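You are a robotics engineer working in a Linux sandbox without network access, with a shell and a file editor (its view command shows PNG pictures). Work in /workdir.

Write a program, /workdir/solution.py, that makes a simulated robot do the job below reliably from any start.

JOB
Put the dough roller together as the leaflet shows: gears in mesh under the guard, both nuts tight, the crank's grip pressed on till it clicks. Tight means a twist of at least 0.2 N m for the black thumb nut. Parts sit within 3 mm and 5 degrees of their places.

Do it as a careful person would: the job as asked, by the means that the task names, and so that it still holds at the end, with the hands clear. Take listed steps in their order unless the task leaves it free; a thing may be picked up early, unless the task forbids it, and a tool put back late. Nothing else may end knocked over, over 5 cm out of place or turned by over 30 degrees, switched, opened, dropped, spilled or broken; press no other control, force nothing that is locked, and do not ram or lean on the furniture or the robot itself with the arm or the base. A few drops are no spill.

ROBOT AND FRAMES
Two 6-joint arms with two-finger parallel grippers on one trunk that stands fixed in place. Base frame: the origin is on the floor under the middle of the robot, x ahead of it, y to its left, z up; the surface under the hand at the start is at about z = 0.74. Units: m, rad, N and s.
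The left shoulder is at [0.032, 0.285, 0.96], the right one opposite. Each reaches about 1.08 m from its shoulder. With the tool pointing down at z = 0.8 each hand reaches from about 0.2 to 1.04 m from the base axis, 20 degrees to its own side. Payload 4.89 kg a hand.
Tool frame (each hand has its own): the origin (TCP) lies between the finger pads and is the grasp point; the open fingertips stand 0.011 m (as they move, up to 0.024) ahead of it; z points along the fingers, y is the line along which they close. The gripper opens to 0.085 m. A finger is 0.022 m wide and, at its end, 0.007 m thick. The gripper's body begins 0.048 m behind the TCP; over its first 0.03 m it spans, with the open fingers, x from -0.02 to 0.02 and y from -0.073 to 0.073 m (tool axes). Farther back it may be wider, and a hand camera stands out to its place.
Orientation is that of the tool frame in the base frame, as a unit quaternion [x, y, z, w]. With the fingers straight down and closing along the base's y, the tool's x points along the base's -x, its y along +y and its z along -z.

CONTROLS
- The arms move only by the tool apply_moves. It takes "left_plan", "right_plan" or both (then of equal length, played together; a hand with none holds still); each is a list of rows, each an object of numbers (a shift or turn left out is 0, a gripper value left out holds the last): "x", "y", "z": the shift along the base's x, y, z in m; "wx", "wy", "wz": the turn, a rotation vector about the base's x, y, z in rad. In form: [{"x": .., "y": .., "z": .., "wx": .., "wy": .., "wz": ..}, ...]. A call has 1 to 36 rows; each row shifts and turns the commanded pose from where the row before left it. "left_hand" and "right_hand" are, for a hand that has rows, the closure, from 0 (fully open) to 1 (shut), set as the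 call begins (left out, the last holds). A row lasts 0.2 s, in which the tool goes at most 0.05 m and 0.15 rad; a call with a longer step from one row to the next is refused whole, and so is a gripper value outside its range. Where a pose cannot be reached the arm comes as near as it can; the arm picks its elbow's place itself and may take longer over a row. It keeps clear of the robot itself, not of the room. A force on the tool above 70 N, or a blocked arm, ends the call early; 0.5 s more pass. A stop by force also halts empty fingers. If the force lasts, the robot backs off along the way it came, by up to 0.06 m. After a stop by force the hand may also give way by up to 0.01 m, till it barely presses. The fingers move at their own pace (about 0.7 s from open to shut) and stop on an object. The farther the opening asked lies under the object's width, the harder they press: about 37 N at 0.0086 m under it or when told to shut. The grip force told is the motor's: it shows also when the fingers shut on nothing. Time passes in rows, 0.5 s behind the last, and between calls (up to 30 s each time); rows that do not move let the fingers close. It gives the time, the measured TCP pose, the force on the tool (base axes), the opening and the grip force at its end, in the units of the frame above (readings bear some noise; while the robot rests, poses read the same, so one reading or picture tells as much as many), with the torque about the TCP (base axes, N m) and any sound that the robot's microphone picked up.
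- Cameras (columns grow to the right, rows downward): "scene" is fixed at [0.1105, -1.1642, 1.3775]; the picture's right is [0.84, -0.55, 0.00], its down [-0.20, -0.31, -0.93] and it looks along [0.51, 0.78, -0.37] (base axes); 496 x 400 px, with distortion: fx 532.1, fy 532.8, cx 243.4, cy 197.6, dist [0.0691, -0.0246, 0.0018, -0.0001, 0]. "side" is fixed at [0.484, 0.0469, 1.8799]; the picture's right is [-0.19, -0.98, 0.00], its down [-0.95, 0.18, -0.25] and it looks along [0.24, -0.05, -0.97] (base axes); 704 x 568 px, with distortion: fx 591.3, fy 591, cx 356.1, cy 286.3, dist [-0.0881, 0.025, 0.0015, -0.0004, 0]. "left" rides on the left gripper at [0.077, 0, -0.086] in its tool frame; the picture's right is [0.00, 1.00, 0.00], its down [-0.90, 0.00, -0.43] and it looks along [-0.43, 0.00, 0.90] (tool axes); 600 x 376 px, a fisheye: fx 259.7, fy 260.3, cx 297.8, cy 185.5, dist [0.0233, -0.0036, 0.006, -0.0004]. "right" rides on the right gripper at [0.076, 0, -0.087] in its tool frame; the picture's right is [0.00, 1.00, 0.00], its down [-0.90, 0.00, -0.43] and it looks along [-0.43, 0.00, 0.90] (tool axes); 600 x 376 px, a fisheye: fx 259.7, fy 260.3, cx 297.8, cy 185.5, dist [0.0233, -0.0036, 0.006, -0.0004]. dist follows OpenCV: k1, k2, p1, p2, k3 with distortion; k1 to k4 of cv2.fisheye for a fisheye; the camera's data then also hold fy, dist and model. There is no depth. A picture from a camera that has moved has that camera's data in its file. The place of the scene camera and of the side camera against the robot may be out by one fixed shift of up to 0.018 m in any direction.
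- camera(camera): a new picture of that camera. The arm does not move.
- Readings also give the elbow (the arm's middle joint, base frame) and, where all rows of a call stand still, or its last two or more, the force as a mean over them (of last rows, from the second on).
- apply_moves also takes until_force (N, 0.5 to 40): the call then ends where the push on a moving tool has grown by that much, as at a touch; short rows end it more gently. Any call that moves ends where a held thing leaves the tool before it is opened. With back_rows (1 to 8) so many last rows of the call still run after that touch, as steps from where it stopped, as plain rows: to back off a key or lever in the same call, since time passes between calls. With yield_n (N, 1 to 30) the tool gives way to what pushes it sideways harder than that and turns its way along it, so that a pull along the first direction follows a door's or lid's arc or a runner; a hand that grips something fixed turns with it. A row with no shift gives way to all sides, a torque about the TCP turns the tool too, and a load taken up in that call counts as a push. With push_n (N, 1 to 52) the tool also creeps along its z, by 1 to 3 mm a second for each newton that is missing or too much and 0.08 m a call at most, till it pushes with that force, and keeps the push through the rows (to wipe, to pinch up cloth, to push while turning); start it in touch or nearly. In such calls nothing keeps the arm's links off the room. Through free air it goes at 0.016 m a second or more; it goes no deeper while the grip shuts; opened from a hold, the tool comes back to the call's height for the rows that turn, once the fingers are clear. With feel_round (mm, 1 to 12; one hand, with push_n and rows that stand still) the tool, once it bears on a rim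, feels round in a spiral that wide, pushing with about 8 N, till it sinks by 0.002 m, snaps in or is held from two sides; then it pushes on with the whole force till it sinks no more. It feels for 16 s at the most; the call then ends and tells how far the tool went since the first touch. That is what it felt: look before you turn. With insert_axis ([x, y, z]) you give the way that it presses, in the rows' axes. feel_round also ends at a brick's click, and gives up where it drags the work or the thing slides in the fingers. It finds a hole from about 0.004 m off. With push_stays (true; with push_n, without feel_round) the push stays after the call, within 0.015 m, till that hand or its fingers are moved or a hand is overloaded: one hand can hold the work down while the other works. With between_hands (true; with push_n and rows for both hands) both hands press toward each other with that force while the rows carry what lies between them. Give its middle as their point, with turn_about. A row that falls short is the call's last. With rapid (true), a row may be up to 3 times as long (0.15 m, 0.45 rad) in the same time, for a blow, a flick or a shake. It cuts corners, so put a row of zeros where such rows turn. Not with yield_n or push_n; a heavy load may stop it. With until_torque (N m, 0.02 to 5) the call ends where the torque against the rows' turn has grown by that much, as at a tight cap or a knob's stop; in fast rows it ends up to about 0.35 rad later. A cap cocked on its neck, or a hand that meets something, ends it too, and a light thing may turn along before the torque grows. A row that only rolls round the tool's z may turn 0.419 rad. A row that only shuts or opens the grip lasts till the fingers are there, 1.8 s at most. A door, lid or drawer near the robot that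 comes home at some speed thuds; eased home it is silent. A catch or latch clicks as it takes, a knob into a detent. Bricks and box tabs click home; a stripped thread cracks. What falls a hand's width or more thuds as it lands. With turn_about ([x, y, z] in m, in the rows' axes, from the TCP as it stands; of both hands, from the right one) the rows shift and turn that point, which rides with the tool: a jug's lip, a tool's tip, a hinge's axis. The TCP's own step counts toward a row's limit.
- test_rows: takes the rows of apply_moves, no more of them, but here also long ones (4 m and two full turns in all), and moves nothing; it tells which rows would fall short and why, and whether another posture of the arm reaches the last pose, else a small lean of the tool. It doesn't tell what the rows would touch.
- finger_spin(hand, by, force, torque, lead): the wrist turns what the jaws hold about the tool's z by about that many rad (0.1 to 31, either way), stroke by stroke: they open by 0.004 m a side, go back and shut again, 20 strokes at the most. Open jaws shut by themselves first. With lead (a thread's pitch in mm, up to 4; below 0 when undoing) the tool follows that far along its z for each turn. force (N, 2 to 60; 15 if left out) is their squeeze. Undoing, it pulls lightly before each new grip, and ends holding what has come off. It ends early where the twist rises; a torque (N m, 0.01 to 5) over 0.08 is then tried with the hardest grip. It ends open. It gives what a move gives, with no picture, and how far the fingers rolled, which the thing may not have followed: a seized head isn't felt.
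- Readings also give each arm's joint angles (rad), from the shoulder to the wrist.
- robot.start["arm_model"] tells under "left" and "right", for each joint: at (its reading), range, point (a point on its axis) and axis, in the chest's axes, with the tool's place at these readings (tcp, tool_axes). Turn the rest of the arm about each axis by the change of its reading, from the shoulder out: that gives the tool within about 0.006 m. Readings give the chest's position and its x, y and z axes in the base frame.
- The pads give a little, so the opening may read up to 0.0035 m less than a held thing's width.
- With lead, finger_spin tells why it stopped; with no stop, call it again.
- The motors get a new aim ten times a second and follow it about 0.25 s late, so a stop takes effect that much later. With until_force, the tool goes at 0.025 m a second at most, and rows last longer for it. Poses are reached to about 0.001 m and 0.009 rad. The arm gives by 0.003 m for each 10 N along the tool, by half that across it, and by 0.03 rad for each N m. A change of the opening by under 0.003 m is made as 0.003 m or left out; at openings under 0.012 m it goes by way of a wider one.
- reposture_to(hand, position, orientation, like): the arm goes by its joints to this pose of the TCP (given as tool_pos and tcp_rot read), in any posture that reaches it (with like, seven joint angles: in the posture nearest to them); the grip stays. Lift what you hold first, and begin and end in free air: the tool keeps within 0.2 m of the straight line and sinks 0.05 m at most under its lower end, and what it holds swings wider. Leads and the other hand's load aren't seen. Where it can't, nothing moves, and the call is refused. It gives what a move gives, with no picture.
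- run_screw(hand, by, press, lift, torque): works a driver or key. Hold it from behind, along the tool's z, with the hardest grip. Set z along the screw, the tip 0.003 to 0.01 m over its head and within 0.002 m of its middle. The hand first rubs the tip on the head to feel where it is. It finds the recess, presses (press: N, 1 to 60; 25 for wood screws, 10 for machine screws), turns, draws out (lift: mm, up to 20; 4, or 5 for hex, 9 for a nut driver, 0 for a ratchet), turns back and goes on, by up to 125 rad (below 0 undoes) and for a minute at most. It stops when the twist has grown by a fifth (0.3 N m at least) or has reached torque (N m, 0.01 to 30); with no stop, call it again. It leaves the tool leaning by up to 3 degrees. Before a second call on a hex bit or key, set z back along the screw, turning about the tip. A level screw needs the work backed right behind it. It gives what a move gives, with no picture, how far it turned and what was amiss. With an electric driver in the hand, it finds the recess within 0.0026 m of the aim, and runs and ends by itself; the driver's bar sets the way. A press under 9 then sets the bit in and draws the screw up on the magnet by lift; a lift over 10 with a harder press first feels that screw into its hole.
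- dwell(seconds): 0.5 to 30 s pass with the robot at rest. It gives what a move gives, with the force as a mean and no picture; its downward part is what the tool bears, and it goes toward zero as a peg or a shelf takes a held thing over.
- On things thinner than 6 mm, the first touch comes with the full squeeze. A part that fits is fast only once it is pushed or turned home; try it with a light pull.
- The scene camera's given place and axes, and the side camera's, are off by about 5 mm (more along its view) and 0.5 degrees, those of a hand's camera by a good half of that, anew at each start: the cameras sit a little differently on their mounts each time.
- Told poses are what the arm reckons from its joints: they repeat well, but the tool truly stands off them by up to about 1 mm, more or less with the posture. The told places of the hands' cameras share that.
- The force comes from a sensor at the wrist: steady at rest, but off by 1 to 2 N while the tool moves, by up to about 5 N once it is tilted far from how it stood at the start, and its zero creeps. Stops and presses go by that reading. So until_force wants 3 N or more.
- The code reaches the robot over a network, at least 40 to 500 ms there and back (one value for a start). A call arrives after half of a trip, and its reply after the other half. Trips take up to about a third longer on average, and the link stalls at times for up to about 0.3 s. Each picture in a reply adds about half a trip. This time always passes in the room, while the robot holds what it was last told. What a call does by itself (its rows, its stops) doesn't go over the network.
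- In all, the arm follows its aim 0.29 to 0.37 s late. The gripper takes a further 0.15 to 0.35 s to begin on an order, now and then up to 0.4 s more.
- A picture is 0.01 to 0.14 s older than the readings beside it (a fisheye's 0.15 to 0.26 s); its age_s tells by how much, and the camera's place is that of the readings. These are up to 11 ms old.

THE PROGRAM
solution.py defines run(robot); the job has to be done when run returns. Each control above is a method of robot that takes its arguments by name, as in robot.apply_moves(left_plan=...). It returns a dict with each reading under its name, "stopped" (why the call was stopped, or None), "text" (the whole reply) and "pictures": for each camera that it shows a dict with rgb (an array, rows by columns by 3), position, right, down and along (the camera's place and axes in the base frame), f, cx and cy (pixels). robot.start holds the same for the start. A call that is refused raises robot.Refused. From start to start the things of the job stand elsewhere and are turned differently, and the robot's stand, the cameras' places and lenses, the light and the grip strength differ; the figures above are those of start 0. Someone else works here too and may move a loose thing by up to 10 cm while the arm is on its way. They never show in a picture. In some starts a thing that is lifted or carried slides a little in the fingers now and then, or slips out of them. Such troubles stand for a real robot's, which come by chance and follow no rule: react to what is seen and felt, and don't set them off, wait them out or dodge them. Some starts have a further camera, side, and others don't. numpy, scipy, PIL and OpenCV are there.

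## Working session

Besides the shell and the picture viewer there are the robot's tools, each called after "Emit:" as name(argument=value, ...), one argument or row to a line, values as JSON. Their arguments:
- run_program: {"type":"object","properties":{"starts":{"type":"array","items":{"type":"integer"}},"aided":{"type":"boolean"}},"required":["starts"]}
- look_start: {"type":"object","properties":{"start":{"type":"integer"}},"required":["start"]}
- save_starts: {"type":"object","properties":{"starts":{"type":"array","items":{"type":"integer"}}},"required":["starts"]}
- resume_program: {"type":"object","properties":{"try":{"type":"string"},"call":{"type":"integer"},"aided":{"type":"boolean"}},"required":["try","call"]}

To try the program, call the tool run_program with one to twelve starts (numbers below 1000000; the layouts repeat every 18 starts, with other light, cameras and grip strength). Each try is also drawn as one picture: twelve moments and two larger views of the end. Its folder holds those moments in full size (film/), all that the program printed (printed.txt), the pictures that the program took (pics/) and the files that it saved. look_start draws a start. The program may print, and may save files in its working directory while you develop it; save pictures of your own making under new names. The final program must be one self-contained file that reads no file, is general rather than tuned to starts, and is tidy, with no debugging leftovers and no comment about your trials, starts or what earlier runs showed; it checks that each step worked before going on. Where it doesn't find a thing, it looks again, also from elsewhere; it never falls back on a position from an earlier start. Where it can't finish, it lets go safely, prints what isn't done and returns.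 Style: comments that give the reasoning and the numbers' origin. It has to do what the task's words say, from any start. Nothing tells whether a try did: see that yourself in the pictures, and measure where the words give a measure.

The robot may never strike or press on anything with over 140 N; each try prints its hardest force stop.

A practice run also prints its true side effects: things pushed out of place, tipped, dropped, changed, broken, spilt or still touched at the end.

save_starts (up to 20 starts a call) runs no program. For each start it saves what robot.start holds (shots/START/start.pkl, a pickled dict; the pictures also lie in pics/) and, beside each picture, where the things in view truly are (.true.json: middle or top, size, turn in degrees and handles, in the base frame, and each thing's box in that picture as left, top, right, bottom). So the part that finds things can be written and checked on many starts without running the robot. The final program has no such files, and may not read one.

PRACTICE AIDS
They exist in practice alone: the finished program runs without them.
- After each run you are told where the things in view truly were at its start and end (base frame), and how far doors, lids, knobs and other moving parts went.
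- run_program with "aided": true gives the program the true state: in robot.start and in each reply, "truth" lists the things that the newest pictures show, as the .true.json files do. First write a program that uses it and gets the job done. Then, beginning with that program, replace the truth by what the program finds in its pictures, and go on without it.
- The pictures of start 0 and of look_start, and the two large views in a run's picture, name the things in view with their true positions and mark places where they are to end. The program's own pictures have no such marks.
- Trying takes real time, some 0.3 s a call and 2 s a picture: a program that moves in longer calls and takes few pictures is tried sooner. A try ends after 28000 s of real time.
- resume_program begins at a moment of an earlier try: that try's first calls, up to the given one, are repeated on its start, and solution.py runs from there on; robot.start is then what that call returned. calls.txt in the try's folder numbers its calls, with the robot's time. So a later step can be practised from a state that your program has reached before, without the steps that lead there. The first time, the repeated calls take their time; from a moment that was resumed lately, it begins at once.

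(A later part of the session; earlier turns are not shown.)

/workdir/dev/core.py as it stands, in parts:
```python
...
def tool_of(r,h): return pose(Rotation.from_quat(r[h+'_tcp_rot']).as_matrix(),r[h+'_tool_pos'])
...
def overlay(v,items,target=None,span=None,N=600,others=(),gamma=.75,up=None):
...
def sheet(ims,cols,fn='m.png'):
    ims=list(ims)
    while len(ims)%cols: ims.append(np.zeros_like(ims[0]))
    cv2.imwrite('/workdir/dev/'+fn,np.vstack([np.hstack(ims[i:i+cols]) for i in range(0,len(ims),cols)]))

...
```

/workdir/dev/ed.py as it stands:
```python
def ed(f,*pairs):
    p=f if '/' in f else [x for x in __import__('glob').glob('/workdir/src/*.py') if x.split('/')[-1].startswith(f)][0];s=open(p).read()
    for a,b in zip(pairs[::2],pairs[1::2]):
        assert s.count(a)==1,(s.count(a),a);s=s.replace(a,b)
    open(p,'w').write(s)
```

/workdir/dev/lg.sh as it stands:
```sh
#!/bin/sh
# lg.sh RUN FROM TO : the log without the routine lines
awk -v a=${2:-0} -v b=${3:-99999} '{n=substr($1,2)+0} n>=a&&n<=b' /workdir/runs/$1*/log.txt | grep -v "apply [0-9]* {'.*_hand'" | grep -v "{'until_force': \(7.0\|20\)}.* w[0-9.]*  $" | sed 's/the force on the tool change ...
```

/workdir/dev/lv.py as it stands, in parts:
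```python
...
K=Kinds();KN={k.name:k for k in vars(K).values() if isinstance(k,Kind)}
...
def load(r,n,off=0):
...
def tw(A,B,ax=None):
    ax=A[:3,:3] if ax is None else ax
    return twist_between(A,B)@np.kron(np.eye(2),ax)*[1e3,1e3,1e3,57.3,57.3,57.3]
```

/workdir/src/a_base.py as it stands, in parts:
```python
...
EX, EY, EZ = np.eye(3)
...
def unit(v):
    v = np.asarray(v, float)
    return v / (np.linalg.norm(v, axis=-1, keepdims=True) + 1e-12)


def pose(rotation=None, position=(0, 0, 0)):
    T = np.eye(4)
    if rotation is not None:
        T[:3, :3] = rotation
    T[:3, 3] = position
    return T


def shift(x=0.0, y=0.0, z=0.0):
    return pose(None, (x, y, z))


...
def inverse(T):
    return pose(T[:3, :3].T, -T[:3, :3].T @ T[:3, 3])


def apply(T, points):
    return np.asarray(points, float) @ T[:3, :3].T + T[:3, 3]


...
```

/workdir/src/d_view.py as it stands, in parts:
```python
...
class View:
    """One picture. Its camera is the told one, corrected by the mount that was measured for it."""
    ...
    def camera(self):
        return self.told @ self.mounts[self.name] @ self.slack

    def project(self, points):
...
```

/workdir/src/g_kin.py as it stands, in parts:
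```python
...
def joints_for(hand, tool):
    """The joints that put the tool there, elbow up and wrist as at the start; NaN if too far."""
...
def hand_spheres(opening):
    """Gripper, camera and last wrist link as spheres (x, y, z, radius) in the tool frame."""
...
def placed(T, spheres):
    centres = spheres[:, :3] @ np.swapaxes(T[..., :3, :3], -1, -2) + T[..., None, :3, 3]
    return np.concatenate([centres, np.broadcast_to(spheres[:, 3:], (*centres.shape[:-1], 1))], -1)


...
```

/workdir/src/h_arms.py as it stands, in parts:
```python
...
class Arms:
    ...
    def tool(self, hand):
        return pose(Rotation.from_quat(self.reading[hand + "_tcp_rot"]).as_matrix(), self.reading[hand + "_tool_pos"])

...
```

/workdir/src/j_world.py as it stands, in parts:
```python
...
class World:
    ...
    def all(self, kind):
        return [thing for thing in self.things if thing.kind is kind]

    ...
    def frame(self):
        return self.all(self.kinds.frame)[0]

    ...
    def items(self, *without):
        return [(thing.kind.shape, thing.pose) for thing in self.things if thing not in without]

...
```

Emit:
run_program(
  starts=[19,2,3,5,6,8],
)

```text
start 19: the program ran to its end; ended at 1795 s after 606 calls; force stops 0; side effects: none; picture: runs/017_start19/film.png
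truly, at the start (base frame, m): blue roller frame middle [0.667, 0.027, 0.833], turned 2.0 degrees; long drive roller middle [0.666, 0.283, 0.769], turned 57.0 degrees; short top roller middle [0.735, 0.261, 0.769], turned 60.0 degrees; top plate middle [0.651, -0.32, 0.76], turned -89.0 degrees; red gear guard middle [0.446, -0.421, 0.813], turned -140.0 degrees; bronze bearing block middle [0.783, -0.167, 0.758], turned 173.0 degrees; black keeper block middle [0.448, -0.117, 0.753], turned 26.0 degrees; white dough table middle [0.881, -0.167, 0.798], turned 38.0 degrees; bronze bearing block middle [0.536, -0.177, 0.758], turned 126.0 degrees; black keeper block middle [0.441, -0.221, 0.753], turned 39.0 degrees; white dough table middle [0.901, -0.451, 0.798], turned -95.0 degrees; roller crank middle [0.566, 0.401, 0.76], turned -79.0 degrees; black thumb nut middle [0.509, 0.289, 0.747], turned 2.0 degrees; black thumb nut middle [0.594, 0.309, 0.747], turned 175.0 degrees; walnut crank grip middle [0.518, 0.217, 0.751], turned 108.0 degrees; beech parts board middle [0.701, 0.275, 0.748], turned -98.0 degrees
truly, at the end (base frame, m): blue roller frame middle [0.667, 0.027, 0.833], turned 2.0 degrees; long drive roller middle [0.649, 0.026, 0.838], turned 92.0 degrees; short top roller middle [0.659, 0.027, 0.874], turned -88.0 degrees; top plate middle [0.651, 0.026, 0.911], turned 2.0 degrees; red gear guard middle [0.758, 0.03, 0.828], turned 2.0 degrees; bronze bearing block middle [0.569, 0.023, 0.863], turned -178.0 degrees; black keeper block middle [0.569, 0.024, 0.894], turned -178.0 degrees; white dough table middle [0.653, -0.033, 0.813], turned -178.0 degrees; bronze bearing block middle [0.733, 0.029, 0.863], turned -178.0 degrees; black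 keeper block middle [0.733, 0.03, 0.894], turned 2.0 degrees; white dough table middle [0.648, 0.086, 0.813], turned -177.0 degrees; roller crank middle [0.536, 0.022, 0.805], turned -89.0 degrees; black thumb nut middle [0.568, 0.043, 0.922], turned -46.0 degrees; black thumb nut middle [0.734, 0.009, 0.922], turned -100.0 degrees; walnut crank grip middle [0.519, 0.022, 0.77], turned -88.0 degrees
The dough roller is put together.
calls 606 setbacks ['the bronze block does not go in']

start 2: the program ran to its end; ended at 1819 s after 545 calls; force stops 0; side effects: none; picture: runs/017_start2/film.png
truly, at the start (base frame, m): blue roller frame middle [0.759, 0.041, 0.833], turned 94.0 degrees; long drive roller middle [0.803, 0.351, 0.769], turned 77.0 degrees; short top roller middle [0.876, 0.354, 0.769], turned 79.0 degrees; top plate middle [0.708, -0.291, 0.76], turned -88.0 degrees; red gear guard middle [0.833, -0.284, 0.813], turned 73.0 degrees; bronze bearing block middle [0.616, -0.198, 0.758], turned -82.0 degrees; black keeper block middle [0.605, -0.448, 0.753], turned -86.0 degrees; white dough table middle [0.981, 0.029, 0.798], turned -2.0 degrees; bronze bearing block middle [0.907, -0.066, 0.758], turned 129.0 degrees; black keeper block middle [0.947, -0.252, 0.753], turned 159.0 degrees; white dough table middle [0.965, -0.432, 0.798], turned 175.0 degrees; roller crank middle [0.583, 0.047, 0.76], turned 82.0 degrees; black thumb nut middle [0.595, 0.127, 0.747], turned -31.0 degrees; black thumb nut middle [0.63, 0.379, 0.747], turned 173.0 degrees; walnut crank grip middle [0.565, 0.221, 0.751], turned -9.0 degrees; beech parts board middle [0.71, -0.336, 0.754], turned -88.0 degrees
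truly, at the end (base frame, m): blue roller frame middle [0.759, 0.041, 0.833], turned 94.0 degrees; long drive roller middle [0.76, 0.023, 0.838], turned 4.0 degrees; short top roller middle [0.76, 0.033, 0.874], turned -176.0 degrees; top plate middle [0.761, 0.025, 0.911], turned 94.0 degrees; red gear guard middle [0.753, 0.132, 0.828], turned 94.0 degrees; bronze bearing block middle [0.755, 0.107, 0.863], turned -86.0 degrees; black keeper block middle [0.755, 0.107, 0.894], turned -86.0 degrees; white dough table middle [0.82, 0.03, 0.813], turned -86.0 degrees; bronze bearing block middle [0.766, -0.057, 0.863], turned 94.0 degrees; black keeper block middle [0.766, -0.057, 0.894], turned -86.0 degrees; white dough table middle [0.701, 0.021, 0.813], turned -86.0 degrees; roller crank middle [0.77, -0.089, 0.805], turned -176.0 degrees; black thumb nut middle [0.746, -0.058, 0.922], turned -167.0 degrees; black thumb nut middle [0.775, 0.108, 0.922], turned 36.0 degrees; walnut crank grip middle [0.773, -0.106, 0.77], turned 3.0 degrees
The dough roller is put together.
calls 545 setbacks []

start 3: the program ran to its end; ended at 2391 s after 897 calls; force stops 0; side effects: none; picture: runs/017_start3/film.png
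truly, at the start (base frame, m): blue roller frame middle [0.822, 0.039, 0.833], turned 16.0 degrees; long drive roller middle [0.831, -0.222, 0.769], turned -105.0 degrees; short top roller middle [0.758, -0.223, 0.769], turned -102.0 degrees; top plate middle [0.795, 0.315, 0.76], turned 90.0 degrees; red gear guard middle [0.865, 0.269, 0.813], turned 163.0 degrees; bronze bearing block middle [0.558, 0.315, 0.758], turned 137.0 degrees; black keeper block middle [0.884, 0.564, 0.753], turned 1.0 degrees; white dough table middle [0.567, 0.093, 0.798], turned -123.0 degrees; bronze bearing block middle [0.89, 0.486, 0.758], turned -15.0 degrees; black keeper block middle [0.628, 0.302, 0.753], turned 142.0 degrees; white dough table middle [0.63, 0.496, 0.798], turned -154.0 degrees; roller crank middle [0.641, -0.09, 0.76], turned -87.0 degrees; black thumb nut middle [0.788, -0.389, 0.747], turned 79.0 degrees; black thumb nut middle [0.985, -0.125, 0.747], turned 103.0 degrees; walnut crank grip middle [0.937, -0.415, 0.751], turned 149.0 degrees; leaflet middle [0.465, -0.244, 0.873], turned 87.0 degrees
truly, at the end (base frame, m): blue roller frame middle [0.756, 0.048, 0.833], turned 57.0 degrees; long drive roller middle [0.745, 0.031, 0.838], turned 147.0 degrees; short top roller middle [0.751, 0.04, 0.874], turned 147.0 degrees; top plate middle [0.795, 0.315, 0.76], turned 90.0 degrees; red gear guard middle [0.787, 0.261, 0.775], turned 162.0 degrees; bronze bearing block middle [0.702, -0.034, 0.863], turned -123.0 degrees; black keeper block middle [0.792, 0.103, 0.894], turned 57.0 degrees; white dough table middle [0.567, 0.093, 0.798], turned -123.0 degrees; bronze bearing block middle [0.793, 0.103, 0.863], turned 57.0 degrees; black keeper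 block middle [0.702, -0.034, 0.894], turned -123.0 degrees; white dough table middle [0.63, 0.496, 0.798], turned -154.0 degrees; roller crank middle [0.641, -0.09, 0.76], turned -87.0 degrees; black thumb nut middle [0.788, -0.389, 0.747], turned 79.0 degrees; black thumb nut middle [0.985, -0.125, 0.747], turned 103.0 degrees; walnut crank grip middle [0.937, -0.415, 0.751], turned 149.0 degrees
Stopped: the guard is nowhere to be seen. Not done: guard, top plate, thumb nut at the gears' end, thumb nut at the crank's end, dough table, dough table, crank, crank's grip.
calls 897 setbacks ['stopped in row 7 (left hand): the held thing left ', 'stopped in row 10 (left hand): the force on the to', 'stopped in row 10 (left hand): the held thing left', 'the guard is nowhere to be seen', 'the guard is nowhere to be seen', 'the guard is nowhere to be seen', 'the guard is nowhere to be seen']

start 5: the program ran to its end; ended at 2832 s after 1009 calls; force stops 0; side effects: dr crank is still touched; picture: runs/017_start5/film.png
truly, at the start (base frame, m): blue roller frame middle [0.549, 0.045, 0.833], turned -1.0 degrees; long drive roller middle [0.536, 0.402, 0.769], turned 72.0 degrees; short top roller middle [0.609, 0.399, 0.769], turned 75.0 degrees; top plate middle [0.46, -0.185, 0.76], turned -86.0 degrees; red gear guard middle [0.332, -0.357, 0.751], turned 177.0 degrees; bronze bearing block middle [0.336, -0.218, 0.758], turned -167.0 degrees; black keeper block middle [0.368, -0.271, 0.753], turned 178.0 degrees; white dough table middle [0.73, -0.286, 0.798], turned 169.0 degrees; bronze bearing block middle [0.643, -0.127, 0.758], turned -8.0 degrees; black keeper block middle [0.325, -0.139, 0.753], turned 19.0 degrees; white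 dough table middle [0.665, -0.443, 0.798], turned -40.0 degrees; roller crank middle [0.446, 0.489, 0.76], turned -76.0 degrees; black thumb nut middle [0.647, 0.183, 0.747], turned 95.0 degrees; black thumb nut middle [0.613, 0.259, 0.747], turned 163.0 degrees; walnut crank grip middle [0.691, 0.317, 0.751], turned -139.0 degrees; beech parts board middle [0.463, -0.23, 0.754], turned -86.0 degrees
truly, at the end (base frame, m): blue roller frame middle [0.549, 0.045, 0.833], turned -1.0 degrees; long drive roller middle [0.53, 0.045, 0.838], turned -91.0 degrees; short top roller middle [0.542, 0.045, 0.874], turned 89.0 degrees; top plate middle [0.533, 0.044, 0.911], turned 179.0 degrees; red gear guard middle [0.64, 0.044, 0.828], turned -1.0 degrees; bronze bearing block middle [0.615, 0.044, 0.863], turned 179.0 degrees; black keeper block middle [0.615, 0.044, 0.894], turned -1.0 degrees; white dough table middle [0.534, 0.105, 0.813], turned 0.0 degrees; bronze bearing block middle [0.451, 0.046, 0.863], turned 179.0 degrees; black keeper block middle [0.451, 0.046, 0.894], turned -1.0 degrees; white dough table middle [0.533, -0.015, 0.813], turned 180.0 degrees; roller crank middle [0.253, 0.05, 0.807], turned -72.0 degrees; black thumb nut middle [0.615, 0.024, 0.922], turned -155.0 degrees; black thumb nut middle [0.451, 0.066, 0.922], turned 17.0 degrees; walnut crank grip middle [0.689, 0.318, 0.751], turned 153.0 degrees; beech parts board middle [0.463, -0.23, 0.754], turned -86.0 degrees
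Stopped: the crank cannot be set down. Not done: crank, crank's grip.
calls 1003 setbacks ['the bronze block is not where it was', 'the crank does not sit at its place', 'the crank does not go in']

start 6: the program ran to its end; ended at 739 s after 229 calls; force stops 0; side effects: none; picture: runs/017_start6/film.png
truly, at the start (base frame, m): blue roller frame middle [0.726, 0.107, 0.833], turned -177.0 degrees; long drive roller middle [0.742, 0.372, 0.769], turned 53.0 degrees; short top roller middle [0.81, 0.345, 0.769], turned 56.0 degrees; top plate middle [0.673, -0.213, 0.76], turned -100.0 degrees; red gear guard middle [0.931, -0.07, 0.813], turned -151.0 degrees; bronze bearing block middle [0.754, -0.37, 0.758], turned 5.0 degrees; black keeper block middle [0.57, -0.29, 0.753], turned 161.0 degrees; white dough table middle [0.785, -0.222, 0.798], turned 98.0 degrees; bronze bearing block middle [0.859, -0.048, 0.758], turned -96.0 degrees; black keeper block middle [0.53, -0.207, 0.753], turned -36.0 degrees; white dough table middle [0.999, -0.228, 0.798], turned -85.0 degrees; roller crank middle [0.553, -0.057, 0.76], turned -28.0 degrees; black thumb nut middle [0.543, 0.217, 0.747], turned -62.0 degrees; black thumb nut middle [0.566, 0.387, 0.747], turned -81.0 degrees; walnut crank grip middle [0.513, 0.071, 0.751], turned 50.0 degrees; beech parts board middle [0.664, -0.257, 0.754], turned -100.0 degrees
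truly, at the end (base frame, m): blue roller frame middle [0.67, 0.075, 0.833], turned -66.0 degrees; long drive roller middle [0.662, 0.093, 0.838], turned 24.0 degrees; short top roller middle [0.809, 0.345, 0.769], turned 75.0 degrees; top plate middle [0.673, -0.213, 0.76], turned -100.0 degrees; red gear guard middle [0.931, -0.07, 0.813], turned -151.0 degrees; bronze bearing block middle [0.754, -0.37, 0.758], turned 5.0 degrees; black keeper block middle [0.57, -0.29, 0.753], turned 161.0 degrees; white dough table middle [0.785, -0.222, 0.798], turned 98.0 degrees; bronze bearing block middle [0.859, -0.048, 0.758], turned -96.0 degrees; black keeper block middle [0.53, -0.207, 0.753], turned -36.0 degrees; white dough table middle [0.999, -0.228, 0.798], turned -85.0 degrees; roller crank middle [0.553, -0.057, 0.76], turned -28.0 degrees; black thumb nut middle [0.543, 0.217, 0.747], turned -62.0 degrees; black thumb nut middle [0.566, 0.387, 0.747], turned -81.0 degrees; walnut crank grip middle [0.513, 0.071, 0.751], turned 50.0 degrees
Stopped: stopped in row 8 (right hand): the force on the tool changed by as much as was asked; the commanded pose now lies on the row's line, as far along as the tool got. Not done: bronze block at the gears' end, bronze block at the crank's end, top roller, keeper at the gears' end, keeper at the crank's end, guard, top plate, thumb nut at the gears' end, thumb nut at the crank's end, dough table, dough table, crank, crank's grip.
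calls 229 setbacks ['stopped in row 8 (right hand): the force on the to', 'stopped in row 8 (right hand): the force on the to', 'stopped in row 8 (right hand): the force on the to', 'stopped in row 8 (right hand): the force on the to', 'stopped in row 8 (right hand): the force on the to', 'stopped in row 8 (right hand): the force on the to']

start 8: the program ran to its end; ended at 1185 s after 335 calls; force stops 0; side effects: none; picture: runs/017_start8/film.png
truly, at the start (base frame, m): blue roller frame middle [0.422, 0.084, 0.833], turned 180.0 degrees; long drive roller middle [0.522, 0.389, 0.769], turned 45.0 degrees; short top roller middle [0.585, 0.353, 0.769], turned 48.0 degrees; top plate middle [0.418, -0.136, 0.76], turned -90.0 degrees; red gear guard middle [0.71, -0.102, 0.813], turned 124.0 degrees; bronze bearing block middle [0.285, -0.104, 0.758], turned 97.0 degrees; black keeper block middle [0.753, -0.171, 0.753], turned -98.0 degrees; white dough table middle [0.685, 0.085, 0.798], turned -117.0 degrees; bronze bearing block middle [0.657, -0.36, 0.758], turned 78.0 degrees; black keeper block middle [0.465, -0.413, 0.753], turned 74.0 degrees; white dough table middle [0.547, -0.215, 0.798], turned -102.0 degrees; roller crank middle [0.396, 0.268, 0.76], turned 95.0 degrees; black thumb nut middle [0.334, 0.519, 0.747], turned 64.0 degrees; black thumb nut middle [0.274, 0.354, 0.747], turned 152.0 degrees; walnut crank grip middle [0.427, 0.399, 0.751], turned 77.0 degrees; leaflet middle [0.792, 0.446, 0.873], turned -93.0 degrees
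truly, at the end (base frame, m): blue roller frame middle [0.422, 0.084, 0.833], turned 179.0 degrees; long drive roller middle [0.441, 0.084, 0.838], turned 89.0 degrees; short top roller middle [0.43, 0.083, 0.874], turned 89.0 degrees; top plate middle [0.438, 0.083, 0.911], turned 179.0 degrees; red gear guard middle [0.331, 0.084, 0.828], turned 180.0 degrees; bronze bearing block middle [0.356, 0.084, 0.863], turned 180.0 degrees; black keeper block middle [0.356, 0.085, 0.894], turned -1.0 degrees; white dough table middle [0.685, 0.085, 0.798], turned -117.0 degrees; bronze bearing block middle [0.52, 0.083, 0.863], turned 180.0 degrees; black keeper block middle [0.52, 0.083, 0.894], turned 0.0 degrees; white dough table middle [0.547, -0.215, 0.798], turned -102.0 degrees; roller crank middle [0.396, 0.268, 0.76], turned 95.0 degrees; black thumb nut middle [0.356, 0.104, 0.922], turned 32.0 degrees; black thumb nut middle [0.274, 0.354, 0.747], turned 152.0 degrees; walnut crank grip middle [0.429, 0.399, 0.751], turned 9.0 degrees; beech parts board middle [0.553, 0.374, 0.748], turned -111.0 degrees
Stopped: the robot refused: row 1 steps farther than a row can; nothing moved. Not done: thumb nut at the crank's end, dough table, dough table, crank, crank's grip.
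calls 328 setbacks ['the robot refused: row 1 steps farther than a row ']
```

```bash
cd /workdir; for s in 19 2; do echo == $s; dev/lg.sh 017_start$s/ 2>/dev/null | head -0; grep -h "enter\|push\|screw\|SLID\|SETBACK\|FIND\|roll -\?[0-9]\|END\|finge" runs/017_start$s/log.txt | grep -v TEXT | sed 's/  */ /g; s/\[0. 0. 0. 0.\]//; s/{.hand.*torque.: 0.3}//' | cut -c1-130 | tr '\n' ';' ; echo; done
```

```text
== 19
[95] enter  0.1;[122] enter  0.5;[144] SLID 31.8 40.8;[150] enter  60.5;[154] enter  60.3;[160] enter [0.9 0. 0. 0. ] 60.2;[167] enter [-0.9 0. 0. 0. ] 60.0;[172] enter [0. 0.9 0. 0. ] 60.1;[180] enter [ 0. -0.9 0. 0. ] 59.4;[188] enter [1.8 0. 0. 0. ] 59.7;[196] enter [-1.8 0. 0. 0. ] 59.5;[198] SLID 38.2 47.9;[206] enter [0. 1.8 0. 0. ] 61.1;[214] enter [ 0. -1.8 0. 0. ] 51.9;[217] SETBACK the bronze block does not go in < do fill fit_in enter >;[220] SLID 28.7 39.3;[251] enter  0.3;[280] enter  0.6;[311] enter  0.2;[337] enter  0.4;[363] enter  1.3;[388] SLID 35.6 46.2;[397] enter  -0.2;[426] enter  6.1;[427] . finge 0  t=1121.6 F[0. 1.1 0.3] M[-0.16 0.06 0. ] w38.4 ;[427] screw [1.18 0.68 2.36];[428] . finge 0  t=1184.7 F[0.5 1. 0.7] M[-0.11 0.08 -0.01] w38.4 ;[428] screw [ 0.88 0.53 -0.04];[429] . finge 0  t=1210.2 F[0.3 1.5 0.7] M[-0.21 0.06 0.01] w38.4 the twist at the wrist rose to the torque asked for ;[429] screw [-0.15 0.52 -0.15];[453] enter  6.0;[454] . finge 0  t=1330.4 F[0.6 1. 0.4] M[-0.11 0.12 -0.04] w38.4 ;[454] screw [-1.17 -0.56 3.57];[455] . finge 0  t=1393.4 F[0.5 1.7 0. ] M[-0.22 0.08 0.01] w38.4 ;[455] screw [-1.69 -0.41 0.98];[456] . finge 0  t=1428.4 F[0.9 0.9 0.3] M[-0.14 0.17 0. ] w38.4 the twist at the wrist rose to the torque asked for ;[456] screw [ 0.54 -0.97 0.18];[488] enter  1.3;[514] enter  0.9;[524] hexagon roll -4.5;[548]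 enter  -0.8;[549] crank roll -4.3;[553] crank roll 1.1;[568] crank roll 1.1;[573] crank roll 1.1;[577] enter  6.6;[580] crank roll 1.7;[584] push 2.5 [13.61 0.95 0.02] False;[585] push 5.4 [14.2 0.63 -0.08] False;[586] push 6.5 [14.29 0.32 -0.28] False;[587] push 11.5 [14.8 0.6 -0.58] False;[588] push 12.5 [15. 0.69 -0.58] False;[589] push 15.8 [15.19 0.29 -0.68] False;[590] push 19.2 [15.39 0.28 -0.88] False;[591] push 21.1 [15.59 0.27 -0.78] False;[592] push 20.2 [17.48 0.19 -0.88] True;[593] push 23.2 [17.59 0.39 -0.98] True;[594] push 26.5 [17.68 0.08 -0.98] True;[598] crank roll 1.0;[605] crank roll 3.3;[605] crank roll 3.2;[605] crank roll -5.8;[605] crank roll 0.3;[606] END t=1794.7 cpu93 ['snap'];
== 2
[95] enter  -0.0;[121] enter  0.0;[147] enter  0.3;[179] enter  0.2;[205] enter  0.1;[234] enter  0.1;[260] enter  1.3;[287] enter  18.9;[297] enter  19.7;[303] enter [0.9 0. 0. 0. ] 20.0;[312] enter [-0.9 0. 0. 0. ] 2.0;[339] enter  5.4;[340] . finge 0  t=1006.0 F[-0.2 0.2 -0.2] M[-0.02 -0.02 0.01] w38.4 ;[340] screw [-0.12 -0.87 2.92];[341] . finge 0  t=1069.5 F[ 0. 0.3 -0.2] M[-0.05 0.01 -0.01] w38.4 ;[341] screw [-0.47 -0.48 1.63];[342] . finge 0  t=1115.5 F[-0.6 0.2 -0.4] M[-0.03 -0.06 -0.01] w38.4 the twist at the wrist rose to the torque asked for ;[342] screw [0.29 1.72 0.47];[367] enter  5.5;[368] . finge 0  t=1241.3 F[-0.4 -0.4 -0.8] M[ 0.05 -0.04 0. ] w38.4 ;[368] screw [-0.94 -1.34 3.46];[369] . finge 0  t=1306.9 F[-0.4 -0.4 -0.4] M[ 0.08 -0.04 0. ] w38.4 ;[369] screw [-0.61 -1.9 0.65];[370] . finge 0  t=1343.5 F[ 0. -0.2 -0.4] M[0.04 0.01 0. ] w38.4 the twist at the wrist rose to the torque asked for ;[370] screw [ 1.41 1.06 -0.55];[399] enter  1.1;[445] enter  0.9;[455] hexagon roll -6.0;[480] enter  0.1;[481] crank roll -6.2;[485] crank roll -4.5;[499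] crank roll -3.4;[503] crank roll -3.6;[507] crank roll -3.5;[510] enter  25.1;[512] crank roll -3.7;[516] enter  8.9;[519] crank roll -2.0;[525] push 2.7 [15.9 -0.27 -0.21] False;[526] push 4.8 [16.31 -0.1 -0.21] False;[527] push 7.2 [17.03 0.15 -0.51] False;[528] push 8.3 [16.88 -0.54 -0.51] False;[529] push 11.7 [17.31 -0.17 -0.61] False;[530] push 11.8 [18.32 0.06 -0.71] False;[531] push 12.0 [19.21 -0.2 -1.41] True;[532] push 14.4 [19.29 -0.5 -1.41] True;[533] push 16.2 [19.41 -0.11 -1.41] True;[537] crank roll -3.8;[544] crank roll -3.7;[544] crank roll -3.9;[545] END t=1818.5 cpu80 ['snap'];
```

```bash
cd /workdir && sed -i 's#/workdir/runs/$1\*/log.txt#$(ls -d /workdir/runs/$1/log.txt /workdir/runs/$1*/log.txt 2>/dev/null | head -1)#' dev/lg.sh && sed -i 's#$(ls -d /workdir/runs/$1/log.txt /workdir/runs/$1\*/log.txt 2>/dev/null | head -1)#$( [ -d /workdir/runs/$1 ] \&\& echo /workdir/runs/$1/log.txt || ls /workdir/runs/$1*/log.txt | head -1)#' dev/lg.sh; dev/lg.sh 017_start8 315 | grep -v TEXT; echo; dev/lg.sh 017_start6 60 175 | grep -v "STOCK"
```

```text
[315] . apply 15 {'uf': 8.0} t=985.6 F[-0.7 0.8 0.6] M[-0.16 -0.1 0.02] w26.0 stopped in row 9 (left hand): FORCE
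[315] enter [0. 0. 0. 0.] 5.5
[316] . finge 0 {'hand': 'left', 'by': 31, 'lead': 1.0, 'torque': 0.3} t=1051.1 F[-1. 1.1 0.2] M[-0.16 -0.16 0.02] w39.6 
[316] screw [0.41 0.62 3.94]
[317] . finge 0 {'hand': 'left', 'by': 31, 'lead': 1.0, 'torque': 0.3} t=1114.9 F[-0.6 0.7 0.1] M[-0.1 -0.11 0.01] w38.4 
[317] screw [0.68 0.83 2.64]
[318] . finge 0 {'hand': 'left', 'by': 31, 'lead': 1.0, 'torque': 0.3} t=1151.2 F[-0.6 1. 0.2] M[-0.16 -0.1 0. ] w38.9 the twist at the wrist rose to the torque asked for 
[318] screw [-0.47 0.23 2.84]
[321] frame q1.18 [-0.02 -0.23 -0. ] [ 0. -0. -0.04]
[321] fitted thumb nut q0.93 [ 0.25 -0.07 -0.35] [ 0.37 -0.28 0. ] seat [ 82.25 -20.07 174.55]
[321] STEP do thumb nut at the crank's end t=1156.0 cpu57
[327] measure thumb nut [324, 327] True q1.20 [-0.27 -0.55 -0.01] [ 0. 0. -0.01]
[327] grab left thumb nut lean15 w25.9 play9 [0.65 0. 7.29]
[328] REFUSED apply_moves row 1 steps farther than a row can; nothing moved
[328] SETBACK the robot refused: row 1 steps farther than a row can; nothing moved < do fill take grab go follow call >
[328] REFUSED apply_moves row 1 steps farther than a row can; nothing moved
[328] REFUSED apply_moves row 1 steps farther than a row can; nothing moved
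[328] REFUSED apply_moves row 1 steps farther than a row can; nothing moved
[328] REFUSED apply_moves row 1 steps farther than a row can; nothing moved
[328] REFUSED apply_moves row 1 steps farther than a row can; nothing moved
[328] REFUSED apply_moves row 1 steps farther than a row can; nothing moved
[328] END t=1181.2 cpu59 []

[72] STEP arrange t=200.1 cpu27
[72] SITE [-80. -20. 0.] [ 0. -0. 110.] cpu8
[77] measure frame [75, 77] True q1.24 [-0.26 -0.29 -0. ] [-0.01 0.07 0. ]
[77] grab left frame lean0 w13.2 play9 [-82. -20. 136.]
[80] frame q1.20 [-0.14 0.49 -0.03] [-0. 0. 0.05]
[83] grab right frame lean10 w13.2 play9 [ 82. 17.57 136.21]
[86] frame q1.10 [ 0.36 -1.34 0.05] [-0. 0. 0.03]
[92] . apply 17 {'uf': 25} t=295.6 F[ 2.4 2.5 -7.7] M[-0.03 0.06 0.22] w13.9 F[ 0.4 0.5 -6.9] M[0.08 0.01 0.18] w13.9 
[103] measure frame [101, 103] True q1.18 [1.72 1.59 0.05] [ 0.02 -0.05 0.8 ]
[103] STEP do drive roller t=333.4 cpu36
[107] measure drive roller [105, 107] True q1.11 [ 0.26 -0.02 -0.04] [ 0.01 -0. -0.09]
[107] grab left drive roller lean8 w33.8 play9 [12. -1.17 -8.92]
[110] measure drive roller [110] True q1.28 [ 0.05 -0.17 -0.01] [-0.01 0.01 0.08]
[116] frame q1.24 [-0.09 0.1 -0. ] [-0. 0. 0.08]
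[116] held q0.85 [ 0.25 -0.21 -0.27] [ 0.08 0.22 -0.05]
[119] settle 3 [0.45 0.22 0.04] [ 0.26 -0.23 0.02]
[121] frame q1.13 [-0.25 -0. 0.05] [-0. -0. -0.03]
[121] held q0.89 [-0.02 0.08 -0.61] [-0.09 -0.22 -0.02]
[124] settle 3 [-0.29 0.25 -0.35] [-0.26 -0.04 -0.08]
[125] . apply 16 {'uf': 8.0} t=393.3 F[0. 1.1 2.2] M[-0.22 0.01 -0.01] w33.7 
[125] enter [0. 0. 0. 0.] -0.3
[128] frame q1.15 [0.18 0.22 0.02] [-0. -0. -0.03]
[128] fitted drive roller q1.42 [-0.37 -0.34 -0.5 ] [-0.25 -0.07 -0.1 ] seat [-0.37 -0.34 97.6 ]
[128] STEP do bronze block at the gears' end t=398.6 cpu39
[133] measure bronze block [131, 133] True q1.28 [-0.04 -0.57 -0.04] [ 0. 0.01 -0.34]
[133] grab right bronze block lean0 w20.9 play9 [ 0. 0. 19.4]
[138] measure bronze block [138] True q1.36 [-0.29 0.77 0.01] [ 0. -0.01 -0.36]
[140] . apply 11 {'uf': 7.0} t=439.6 F[-0.7 -0.5 2.6] M[ 0.04 -0.19 -0.02] w38.8 stopped in row 8 (right hand): FORCE
[141] SETBACK stopped in row 8 (right hand): FORCE
[147] measure frame [145, 147] True q1.14 [-0.15 -0.1 0.03] [ 0.05 -0.01 -0.02]
[147] STEP do bronze block at the gears' end t=463.2 cpu40
[151] measure bronze block [149, 151] True q1.26 [ 0.33 -0.75 0. ] [-0. 0.01 0.43]
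[151] grab right bronze block lean0 w20.9 play9 [ 0. 0. 19.4]
[155] measure bronze block [155] True q1.34 [-0.36 0.78 -0.01] [ 0. -0.01 -0.08]
[157] . apply 11 {'uf': 7.0} t=496.7 F[-0.4 -0.8 2.9] M[ 0.08 -0.16 -0.02] w38.8 stopped in row 8 (right hand): FORCE
[158] SETBACK stopped in row 8 (right hand): FORCE
[164] measure frame [162, 164] True q1.14 [-0.04 -0.1 0. ] [ 0.01 0.02 -0. ]
[164] STEP do bronze block at the gears' end t=520.2 cpu41
[169] measure bronze block [166, 169] True q1.36 [ 0.29 -0.84 -0.04] [-0.01 0.02 -0.15]
[169] grab right bronze block lean0 w20.9 play9 [ 0. 0. 19.4]
[173] measure bronze block [173] True q1.39 [-0.11 0.74 -0.01] [ 0. -0.01 -0.02]
[175] . apply 11 {'uf': 7.0} t=555.7 F[-0.4 -0.2 2.1] M[ 0.03 -0.14 -0.01] w38.8 stopped in row 8 (right hand): FORCE
```

```bash
cd /workdir && grep STOCK runs/017_start6/log.txt | cut -c1-80; python3 - <<'E'
exec(open('dev/lv.py').read())
ims=[]
for n in (131,133,138):
    v,W=load('017_start6',n)
    b=min(W.all(K.bronze),key=lambda t:np.linalg.norm(t.middle-(.859,-.048,.76)))
    b2=min(W.all(K.bronze),key=lambda t:np.linalg.norm(v.project(t.middle)-v.centre))
    print(b.middle,b2.middle,v.tool[:3,3])
    ims.append(overlay(v,[(b2.kind.shape,b2.pose)]+W.items(b2),span=.25,N=420))
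sheet(ims,3)
E
```

```text
[72] STOCK frame [726.04 107.52 833.3 ] q0.87
[72] STOCK leaflet [1007.67  406.55  872.48] q1.05
[72] STOCK guard [931.04 -68.66 813.  ] q1.23
[72] STOCK top plate [ 672.71 -211.66  759.44] q0.95
[72] STOCK drive roller [741.6  372.57 768.71] q1.16
[72] STOCK top roller [810.2  346.81 768.75] q1.05
[72] STOCK dough table [ 785.07 -220.98  798.03] q1.18
[72] STOCK dough table [ 999.27 -225.83  797.98] q1.11
[72] STOCK bronze block [859.41 -46.59 757.69] q1.09
[72] STOCK bronze block [ 754.35 -368.38  757.66] q0.96
[72] STOCK crank grip [513.22  71.27 750.97] q1.18
[72] STOCK thumb nut [543.27 217.63 747.13] q1.08
[72] STOCK thumb nut [566.24 386.98 747.18] q1.06
[72] STOCK keeper [ 530.37 -206.37  752.46] q1.03
[72] STOCK keeper [ 569.62 -288.65  752.44] q0.98
[72] STOCK crank [553.89 -56.38 759.8 ] q1.04
[72] STOCK rollers' rack [776.3  361.55 748.48] q1.32
[72] STOCK plate's board [ 664.95 -254.94  753.98] q1.18
[ 0.86 -0.05  0.76] [ 0.86 -0.05  0.76] [ 0.83 -0.03  0.93]
[ 0.86 -0.05  0.76] [ 0.86 -0.05  0.76] [0.86 0.02 0.92]
[ 0.86 -0.05  0.76] [ 0.86 -0.05  0.76] [ 0.86 -0.04  0.83]
```

View /workdir/dev/m.png

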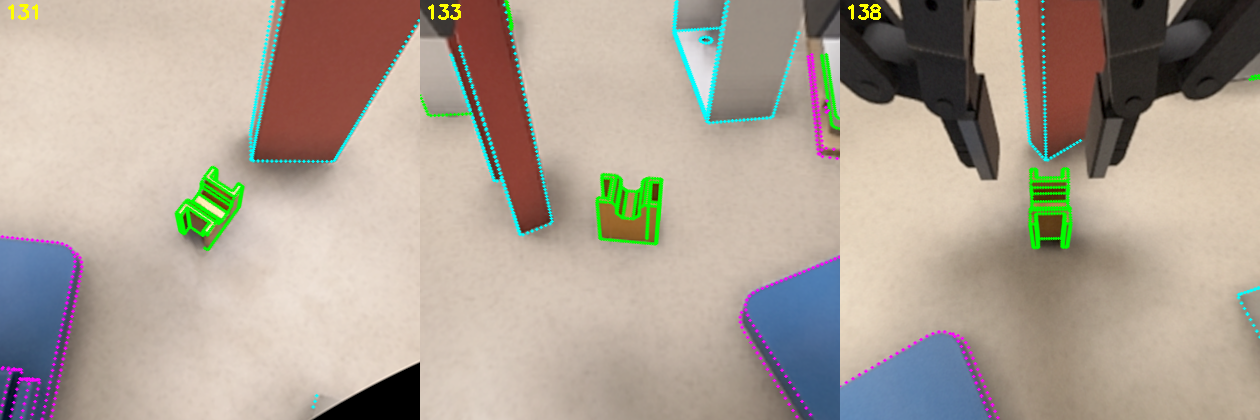

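```bash
cd /workdir && sed -n '75,169p' src/g_kin.py; python3 - <<'E'
exec(open('dev/lv.py').read())
v,W=load('017_start6',138)
g=W.all(K.guard)[0]
T=v.tool@shift(z=.036)
P=apply(inverse(T)@g.pose,g.kind.shape.corners)*1e3
print(np.unique(P[P[:,2]<-80].round(0),axis=0))
print(W.frame.pose[:3,3], T)
E
sed -n '137,142p' runs/017_start6/calls.txt
```

```text
    """0 for a comfortable posture, growing toward the joints' limits, infinite beyond them."""
    room = np.nan_to_num(np.minimum(q - JOINT_LOW, JOINT_HIGH - q), nan=-1.0)
    return np.where(room.min(-1) > 0, (np.maximum(0, 1 - room / 0.4) ** 2).sum(-1), np.inf)


@functools.lru_cache
def hand_spheres(opening):
    """Gripper, camera and last wrist link as spheres (x, y, z, radius) in the tool frame."""
    inner, tip = opening / MM / 2, finger_lead(opening) / MM
    rows = [(0, 0, z, 42) for z in range(-115, -250, -30)]
    rows += [(82, 0, -98, 26), (58, 0, -118, 15), (0, 0, -80, 20)]
    for s in (1, -1):
        rows += [(x, s * (inner + 3.7), z, 3.7) for x in (-7.3, 0, 7.3)
                 for z in np.linspace(tip - 33.8, tip - 3.7, 5)]
        rows += [(x, s * (inner + y), tip - 0.5, 0.5) for x in (-10.5, 10.5) for y in (0.5, 6.5)]
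        rows += [(0, s * (inner + 9), tip - back, 6) for back in (25, 35)]
        rows += [(x, s * (inner + y), tip - back, 7.5) for x in (-6.5, 6.5) for y, back in ((16, 46), (25.5, 51))]
        rows += [(x, s * (13 + t * (inner - 5.5)), -77.5 + t * (tip + 33), 6.5)
                 for x in (-13, 0, 13) for t in np.linspace(0, 1, 5)]
        rows += [(0, s * (55 + inner / 6), -64 - inner * 0.56, 14), (0, s * 35, -85, 20),
                 (0, s * (40 + inner * 0.6), -55 - inner * 0.2, 13)]
    return np.array(rows, float) * MM


def placed(T, spheres):
    centres = spheres[:, :3] @ np.swapaxes(T[..., :3, :3], -1, -2) + T[..., None, :3, 3]
    return np.concatenate([centres, np.broadcast_to(spheres[:, 3:], (*centres.shape[:-1], 1))], -1)


def link_spheres(points):
    """The arm's links as spheres, a few mm stouter than they look in the pictures."""
    links = [(0, 1, 0.065, 7), (2, 3, 0.05, 9), (4, 5, 0.046, 4), (5, 6, 0.046, 4)]
    centres = np.concatenate([np.linspace(points[..., a, :], points[..., b, :], count, axis=-2)
                              for a, b, _, count in links], -2)
    radii = np.concatenate([np.full((count, 1), radius) for _, _, radius, count in links])
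    return np.concatenate([centres, np.broadcast_to(radii, (*centres.shape[:-1], 1))], -1)


def stout_spheres(hand, q):
    """A whole arm with its open hand, without the fingers' fine detail."""
    tool, points = arm_points(hand, q)
    return np.concatenate([link_spheres(points), placed(tool, STOUT_HAND)], -2)


def sphere_gap(a, b):
    apart = np.linalg.norm(a[..., :, None, :3] - b[..., None, :, :3], axis=-1)
    return (apart - a[..., :, None, 3] - b[..., None, :, 3]).min()


STOUT_HAND = np.r_[[row for row in hand_spheres(0.05) if row[3] > 0.012], [(0, 0, -0.015, 0.04)]]


class Obstacles:
    """The table's plane, the boxes round the solids of (shape, pose) items, and the other arm."""

    # The robot keeps clear of itself and would stop short of a pose that comes nearer than this.
    ARM_GAP = 0.025
    # Clearances are told up to this much.
    RANGE = 0.06

    def __init__(self, floor, items, other_arm=None):
        self.floor, self.other_arm = floor, other_arm
        # One box far below keeps the arrays from being empty.
        frames, halves = [shift(z=-9)], [np.zeros(3)]
        for shape, T in items:
            frames += [T @ shift(*middle) for middle, _ in shape.boxes]
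            halves += [half for _, half in shape.boxes]
        frames, self.halves = np.array(frames, np.float32), np.array(halves, np.float32)
        self.axes, self.middles = frames[:, :3, :3], frames[:, :3, 3]
        self.extents = np.einsum("bij,bj->bi", np.abs(self.axes), self.halves)

    def clearance(self, spheres, floor=None):
        spheres = spheres.reshape(-1, 4).astype(np.float32)
        centres, radii = spheres[:, :3], spheres[:, 3]
        gap = min(self.RANGE, (centres[:, 2] - radii).min() - (self.floor if floor is None else floor))
        low, high = (centres - radii[:, None]).min(0), (centres + radii[:, None]).max(0)
        near = ((self.middles + self.extents > low - gap) & (self.middles - self.extents < high + gap)).all(1)
        if gap > 0 and near.any():
            axes = self.axes[near]
            offsets = centres @ np.concatenate(axes, 1) - np.einsum("bi,bij->bj", self.middles[near], axes).ravel()
            squares = np.maximum(np.abs(offsets) - self.halves[near].ravel(), 0) ** 2
            distances = np.sqrt((squares[:, 0::3] + squares[:, 1::3] + squares[:, 2::3]).min(1))
            gap = min(gap, (distances - radii).min())
        return gap

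    def arm_clearance(self, hand, q):
        """The same for the links, which also have to spare the other arm and their own hand."""
        if not np.isfinite(strain(q)).all():
            return -1.0
        tool, points = arm_points(hand, q)
        links, stout = link_spheres(points), placed(tool, STOUT_HAND)
        gap = min(self.clearance(links), sphere_gap(links[..., :12, :], stout))
        if self.other_arm is not None:
            gap = min(gap, sphere_gap(np.concatenate([links, stout], -2), self.other_arm) - self.ARM_GAP)
        return gap
[[-98. -34. -93.]
 [-97. -31. -93.]
 [-97. -31. -90.]
 [-84. -44. -93.]
 [-82. -42. -93.]
 [-82. -42. -90.]
 [-81. -46. -93.]
 [-69.   9. -93.]
 [-69.   9. -90.]
 [-67.  11. -93.]
 [-54.  -2. -93.]
 [-54.  -2. -90.]
 [-52.   1. -93.]
 [-50.  -1. -93.]]
[0.66 0.09 0.74] [[-1.    0.1  -0.    0.86]
 [ 0.1   1.    0.   -0.04]
 [ 0.    0.   -1.    0.79]
 [ 0.    0.    0.    1.  ]]
137 435.2 s apply_moves
138 435.4 s camera
139 437.1 s apply_moves
140 439.6 s apply_moves
141 441.7 s apply_moves
142 449.9 s apply_moves
```

```bash
cd /workdir && ls runs/017_start6/film | head -20; python3 - <<'E'
exec(open('dev/core.py').read())
ims=[]
for s in (0,3,6,9):
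    S=pickle.load(open(f'shots/{s}/start.pkl','rb'))
    m={n:np.eye(4) for n in S['pictures']}
    v=View('scene',S['pictures']['scene'],m)
    T=tool_of(S,'right');c=apply(T,(0,0,-.09))
    N=320;span=.3
    im=overlay(v,[],c,span,N)
    eye=v.camera[:3,3];d=unit(c-eye);r=unit(np.cross(d,EZ));dn=np.cross(d,r)
    im2=im.copy()
    for sp in placed(T,hand_spheres(.085)):
        Y=sp[:3]-eye;k=np.linalg.norm(c-eye)/(Y@d);q=np.array([Y@r,Y@dn])*k*N/span+N/2
        if sp[3]>.01: cv2.circle(im2,tuple(int(a) for a in q),int(sp[3]*k*N/span),(0,255,0),1)
    ims+=[im,im2]
sheet(ims,4)
E
```

```text
00_0s.png
01_34s.png
02_67s.png
03_102s.png
04_138s.png
05_175s.png
06_234s.png
07_291s.png
08_374s.png
09_474s.png
10_607s.png
11_739s.png
```

View /workdir/dev/m.png

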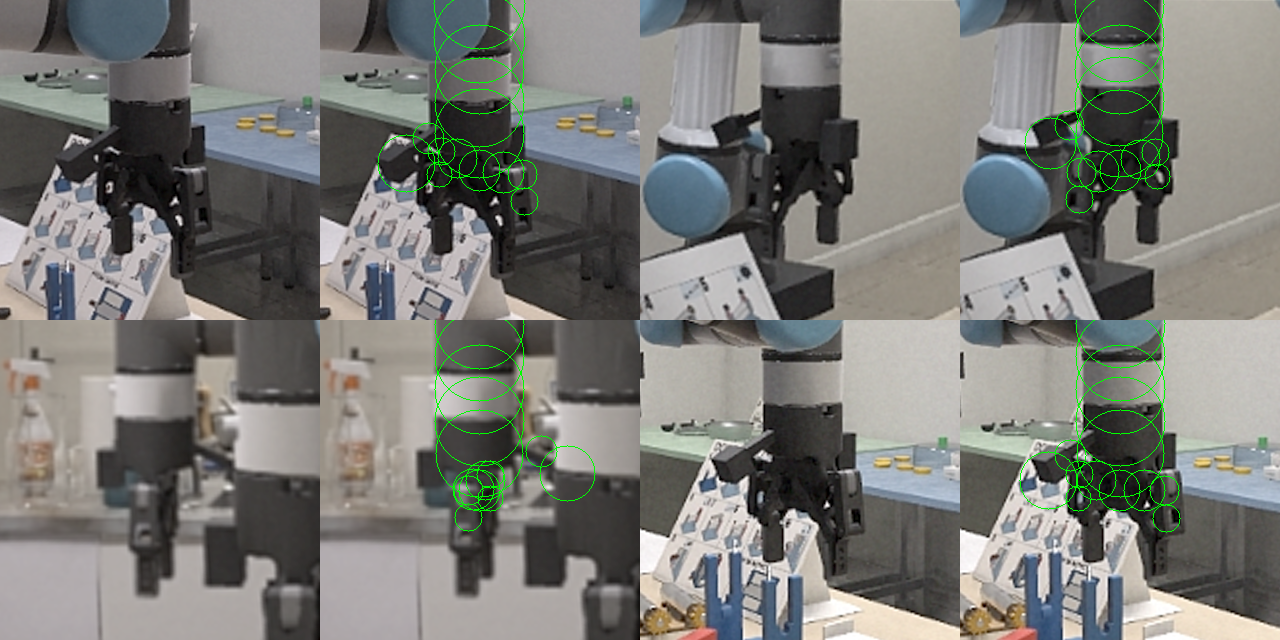

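```bash
cd /workdir && python3 - <<'E'
exec(open('dev/ed.py').read())
ed('g_','''    rows += [(82, 0, -98, 26), (58, 0, -118, 15), (0, 0, -80, 20)]
''','''    rows += [(82, 0, -98, 26), (58, 0, -118, 15), (0, 0, -80, 20)]
    rows += [(-44, y, z, 15) for y in (-8, 8) for z in (-100, -118)]
''','''"""Gripper, camera and last wrist link as''','''"""Last wrist link, camera, the box opposite it and the gripper as''')
exec(open('dev/lv.py').read())
for n in (321,324,327):
    hand,tool,op,st=pickle.load(open(f'runs/017_start8/v_{n}.pkl','rb'))
    print(n,hand,tw(st['aim'][hand],tool,np.eye(3)),joints_for(hand,tool),joints_for(hand,st['aim'][hand]))
E
sed -n '1,74p' src/g_kin.py; sed -n '321,336p' runs/017_start8/calls.txt
```

```text
321 left [ 0.12  0.47 -0.29  0.08  0.02 -0.01] [ 0.49 -0.14  2.1   1.99  1.56  0.69] [ 0.49 -0.14  2.1   1.99  1.56  0.69]
324 left [-0.04  0.41 -0.01  0.02  0.17 -0.12] [-0.19 -0.65  2.59  1.89  1.68  1.9 ] [-0.19 -0.66  2.59  1.9   1.68  1.9 ]
327 left [-1.25 -0.52  1.41  1.73  3.44 25.  ] [-0.46 -0.8   2.62  1.76  1.5  -1.6 ] [-0.51 -0.82  2.62  1.74  1.47 -2.08]


# ---------------------------------------------------------------------------------------------
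# The arms' geometry, and what they would hit. These functions take stacks of poses or joints.
# ---------------------------------------------------------------------------------------------

# Link lengths and the right arm's base as robot.start["arm_model"] gives them. The left arm is
# the right one's mirror image. Joints are counted without the dummy third reading.
UPPER_ARM, FOREARM, WRIST_SIDE, WRIST_DROP, HAND_LENGTH = 0.425, 0.392, 0.134, 0.100, 0.242
ARM_BASE = np.array([0.06, -0.42, 0.96])
MIRROR = {"left": np.diag([1.0, -1, 1, 1]), "right": np.eye(4)}
# Inside the true ranges by a margin, and clear of the straight elbow and the straight wrist,
# where small tool moves take large joint moves.
JOINT_LOW = np.array([-1.6, -1.4, 0.2, -1.05, 0.3, -2.98])
JOINT_HIGH = np.array([1.9, 1.8, 2.75, 4.6, np.pi - 0.3, 2.98])
# The hand camera's nominal place: 76 mm to the side, 86 mm back, pitched by 25.5 degrees.
CAMERA_ON_TOOL = shift(0.076, 0, -0.086) @ turn(EY, -25.5) @ turn(EZ, 90)
FULL_OPENING = 0.085
DOWN = turn(EY, 180)


def dot(a, b):
    return (a * b).sum(-1, keepdims=True)


def arm_plane(heading):
    """The level directions along and across the plane in which the arm folds."""
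    return np.cos(heading) * EX + np.sin(heading) * EY, np.cos(heading) * EY - np.sin(heading) * EX


def arm_points(hand, q):
    """The tool's pose, and the shoulder, elbow and wrist points of the links' centre lines."""
    heading, shoulder, fold, wrist_pitch, bend, roll = np.split(np.asarray(q), 6, -1)
    out, side = arm_plane(heading)
    pitch = shoulder + fold - wrist_pitch
    elbow = ARM_BASE + UPPER_ARM * (np.sin(shoulder) * out + np.cos(shoulder) * EZ)
    wrist = elbow + FOREARM * (np.sin(shoulder + fold) * out + np.cos(shoulder + fold) * EZ)
    drop, below = np.cos(pitch) * out - np.sin(pitch) * EZ, -np.sin(pitch) * out - np.cos(pitch) * EZ
    centre = wrist + WRIST_SIDE * side + WRIST_DROP * drop
    z = np.cos(bend) * side + np.sin(bend) * below
    across = np.sin(bend) * side - np.cos(bend) * below
    x, y = np.sin(roll) * across - np.cos(roll) * drop, np.cos(roll) * across + np.sin(roll) * drop
    tool = np.zeros((*heading.shape[:-1], 4, 4))
    tool[..., :3, :], tool[..., 3, 3] = np.stack([x, y, z, centre + HAND_LENGTH * z], -1), 1
    points = np.stack([ARM_BASE + 0.138 * side, elbow + 0.138 * side, elbow, wrist, wrist - 0.02 * side,
                       wrist + WRIST_SIDE * side - 0.02 * drop, centre], -2)
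    return MIRROR[hand] @ tool @ MIRROR[hand], apply(MIRROR[hand], points)


def tool_at(hand, q):
    return arm_points(hand, q)[0]


def joints_for(hand, tool):
    """The joints that put the tool there, elbow up and wrist as at the start; NaN if too far."""
    T = MIRROR[hand] @ tool @ MIRROR[hand]
    x, z = T[..., :3, 0], T[..., :3, 2]
    centre = T[..., :3, 3] - HAND_LENGTH * z - ARM_BASE
    with np.errstate(invalid="ignore"):
        span = np.hypot(centre[..., :1], centre[..., 1:2])
        heading = np.arctan2(centre[..., 1:2], centre[..., :1]) - np.arcsin(WRIST_SIDE / span)
        out, side = arm_plane(heading)
        pitch = np.arctan2(-dot(z, out), -z[..., 2:])
        drop, below = np.cos(pitch) * out - np.sin(pitch) * EZ, -np.sin(pitch) * out - np.cos(pitch) * EZ
        wrist = centre - WRIST_DROP * drop
        r, h = dot(wrist, out), wrist[..., 2:]
        fold = np.arccos((r * r + h * h - UPPER_ARM ** 2 - FOREARM ** 2) / (2 * UPPER_ARM * FOREARM))
    shoulder = np.arctan2(r, h) - np.arctan2(FOREARM * np.sin(fold), UPPER_ARM + FOREARM * np.cos(fold))
    bend = np.arccos(np.clip(dot(z, side), -1, 1))
    roll = np.arctan2(dot(x, np.sin(bend) * side - np.cos(bend) * below), -dot(x, drop))
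    return np.concatenate([heading, shoulder, fold, shoulder + fold - pitch, bend, roll], -1)


def strain(q):
321 1156.5 s camera
322 1162.9 s apply_moves
323 1165.7 s apply_moves
324 1166.1 s camera
325 1173.7 s apply_moves
326 1175.9 s apply_moves
327 1176.3 s camera
328 1181.2 s apply_moves
```

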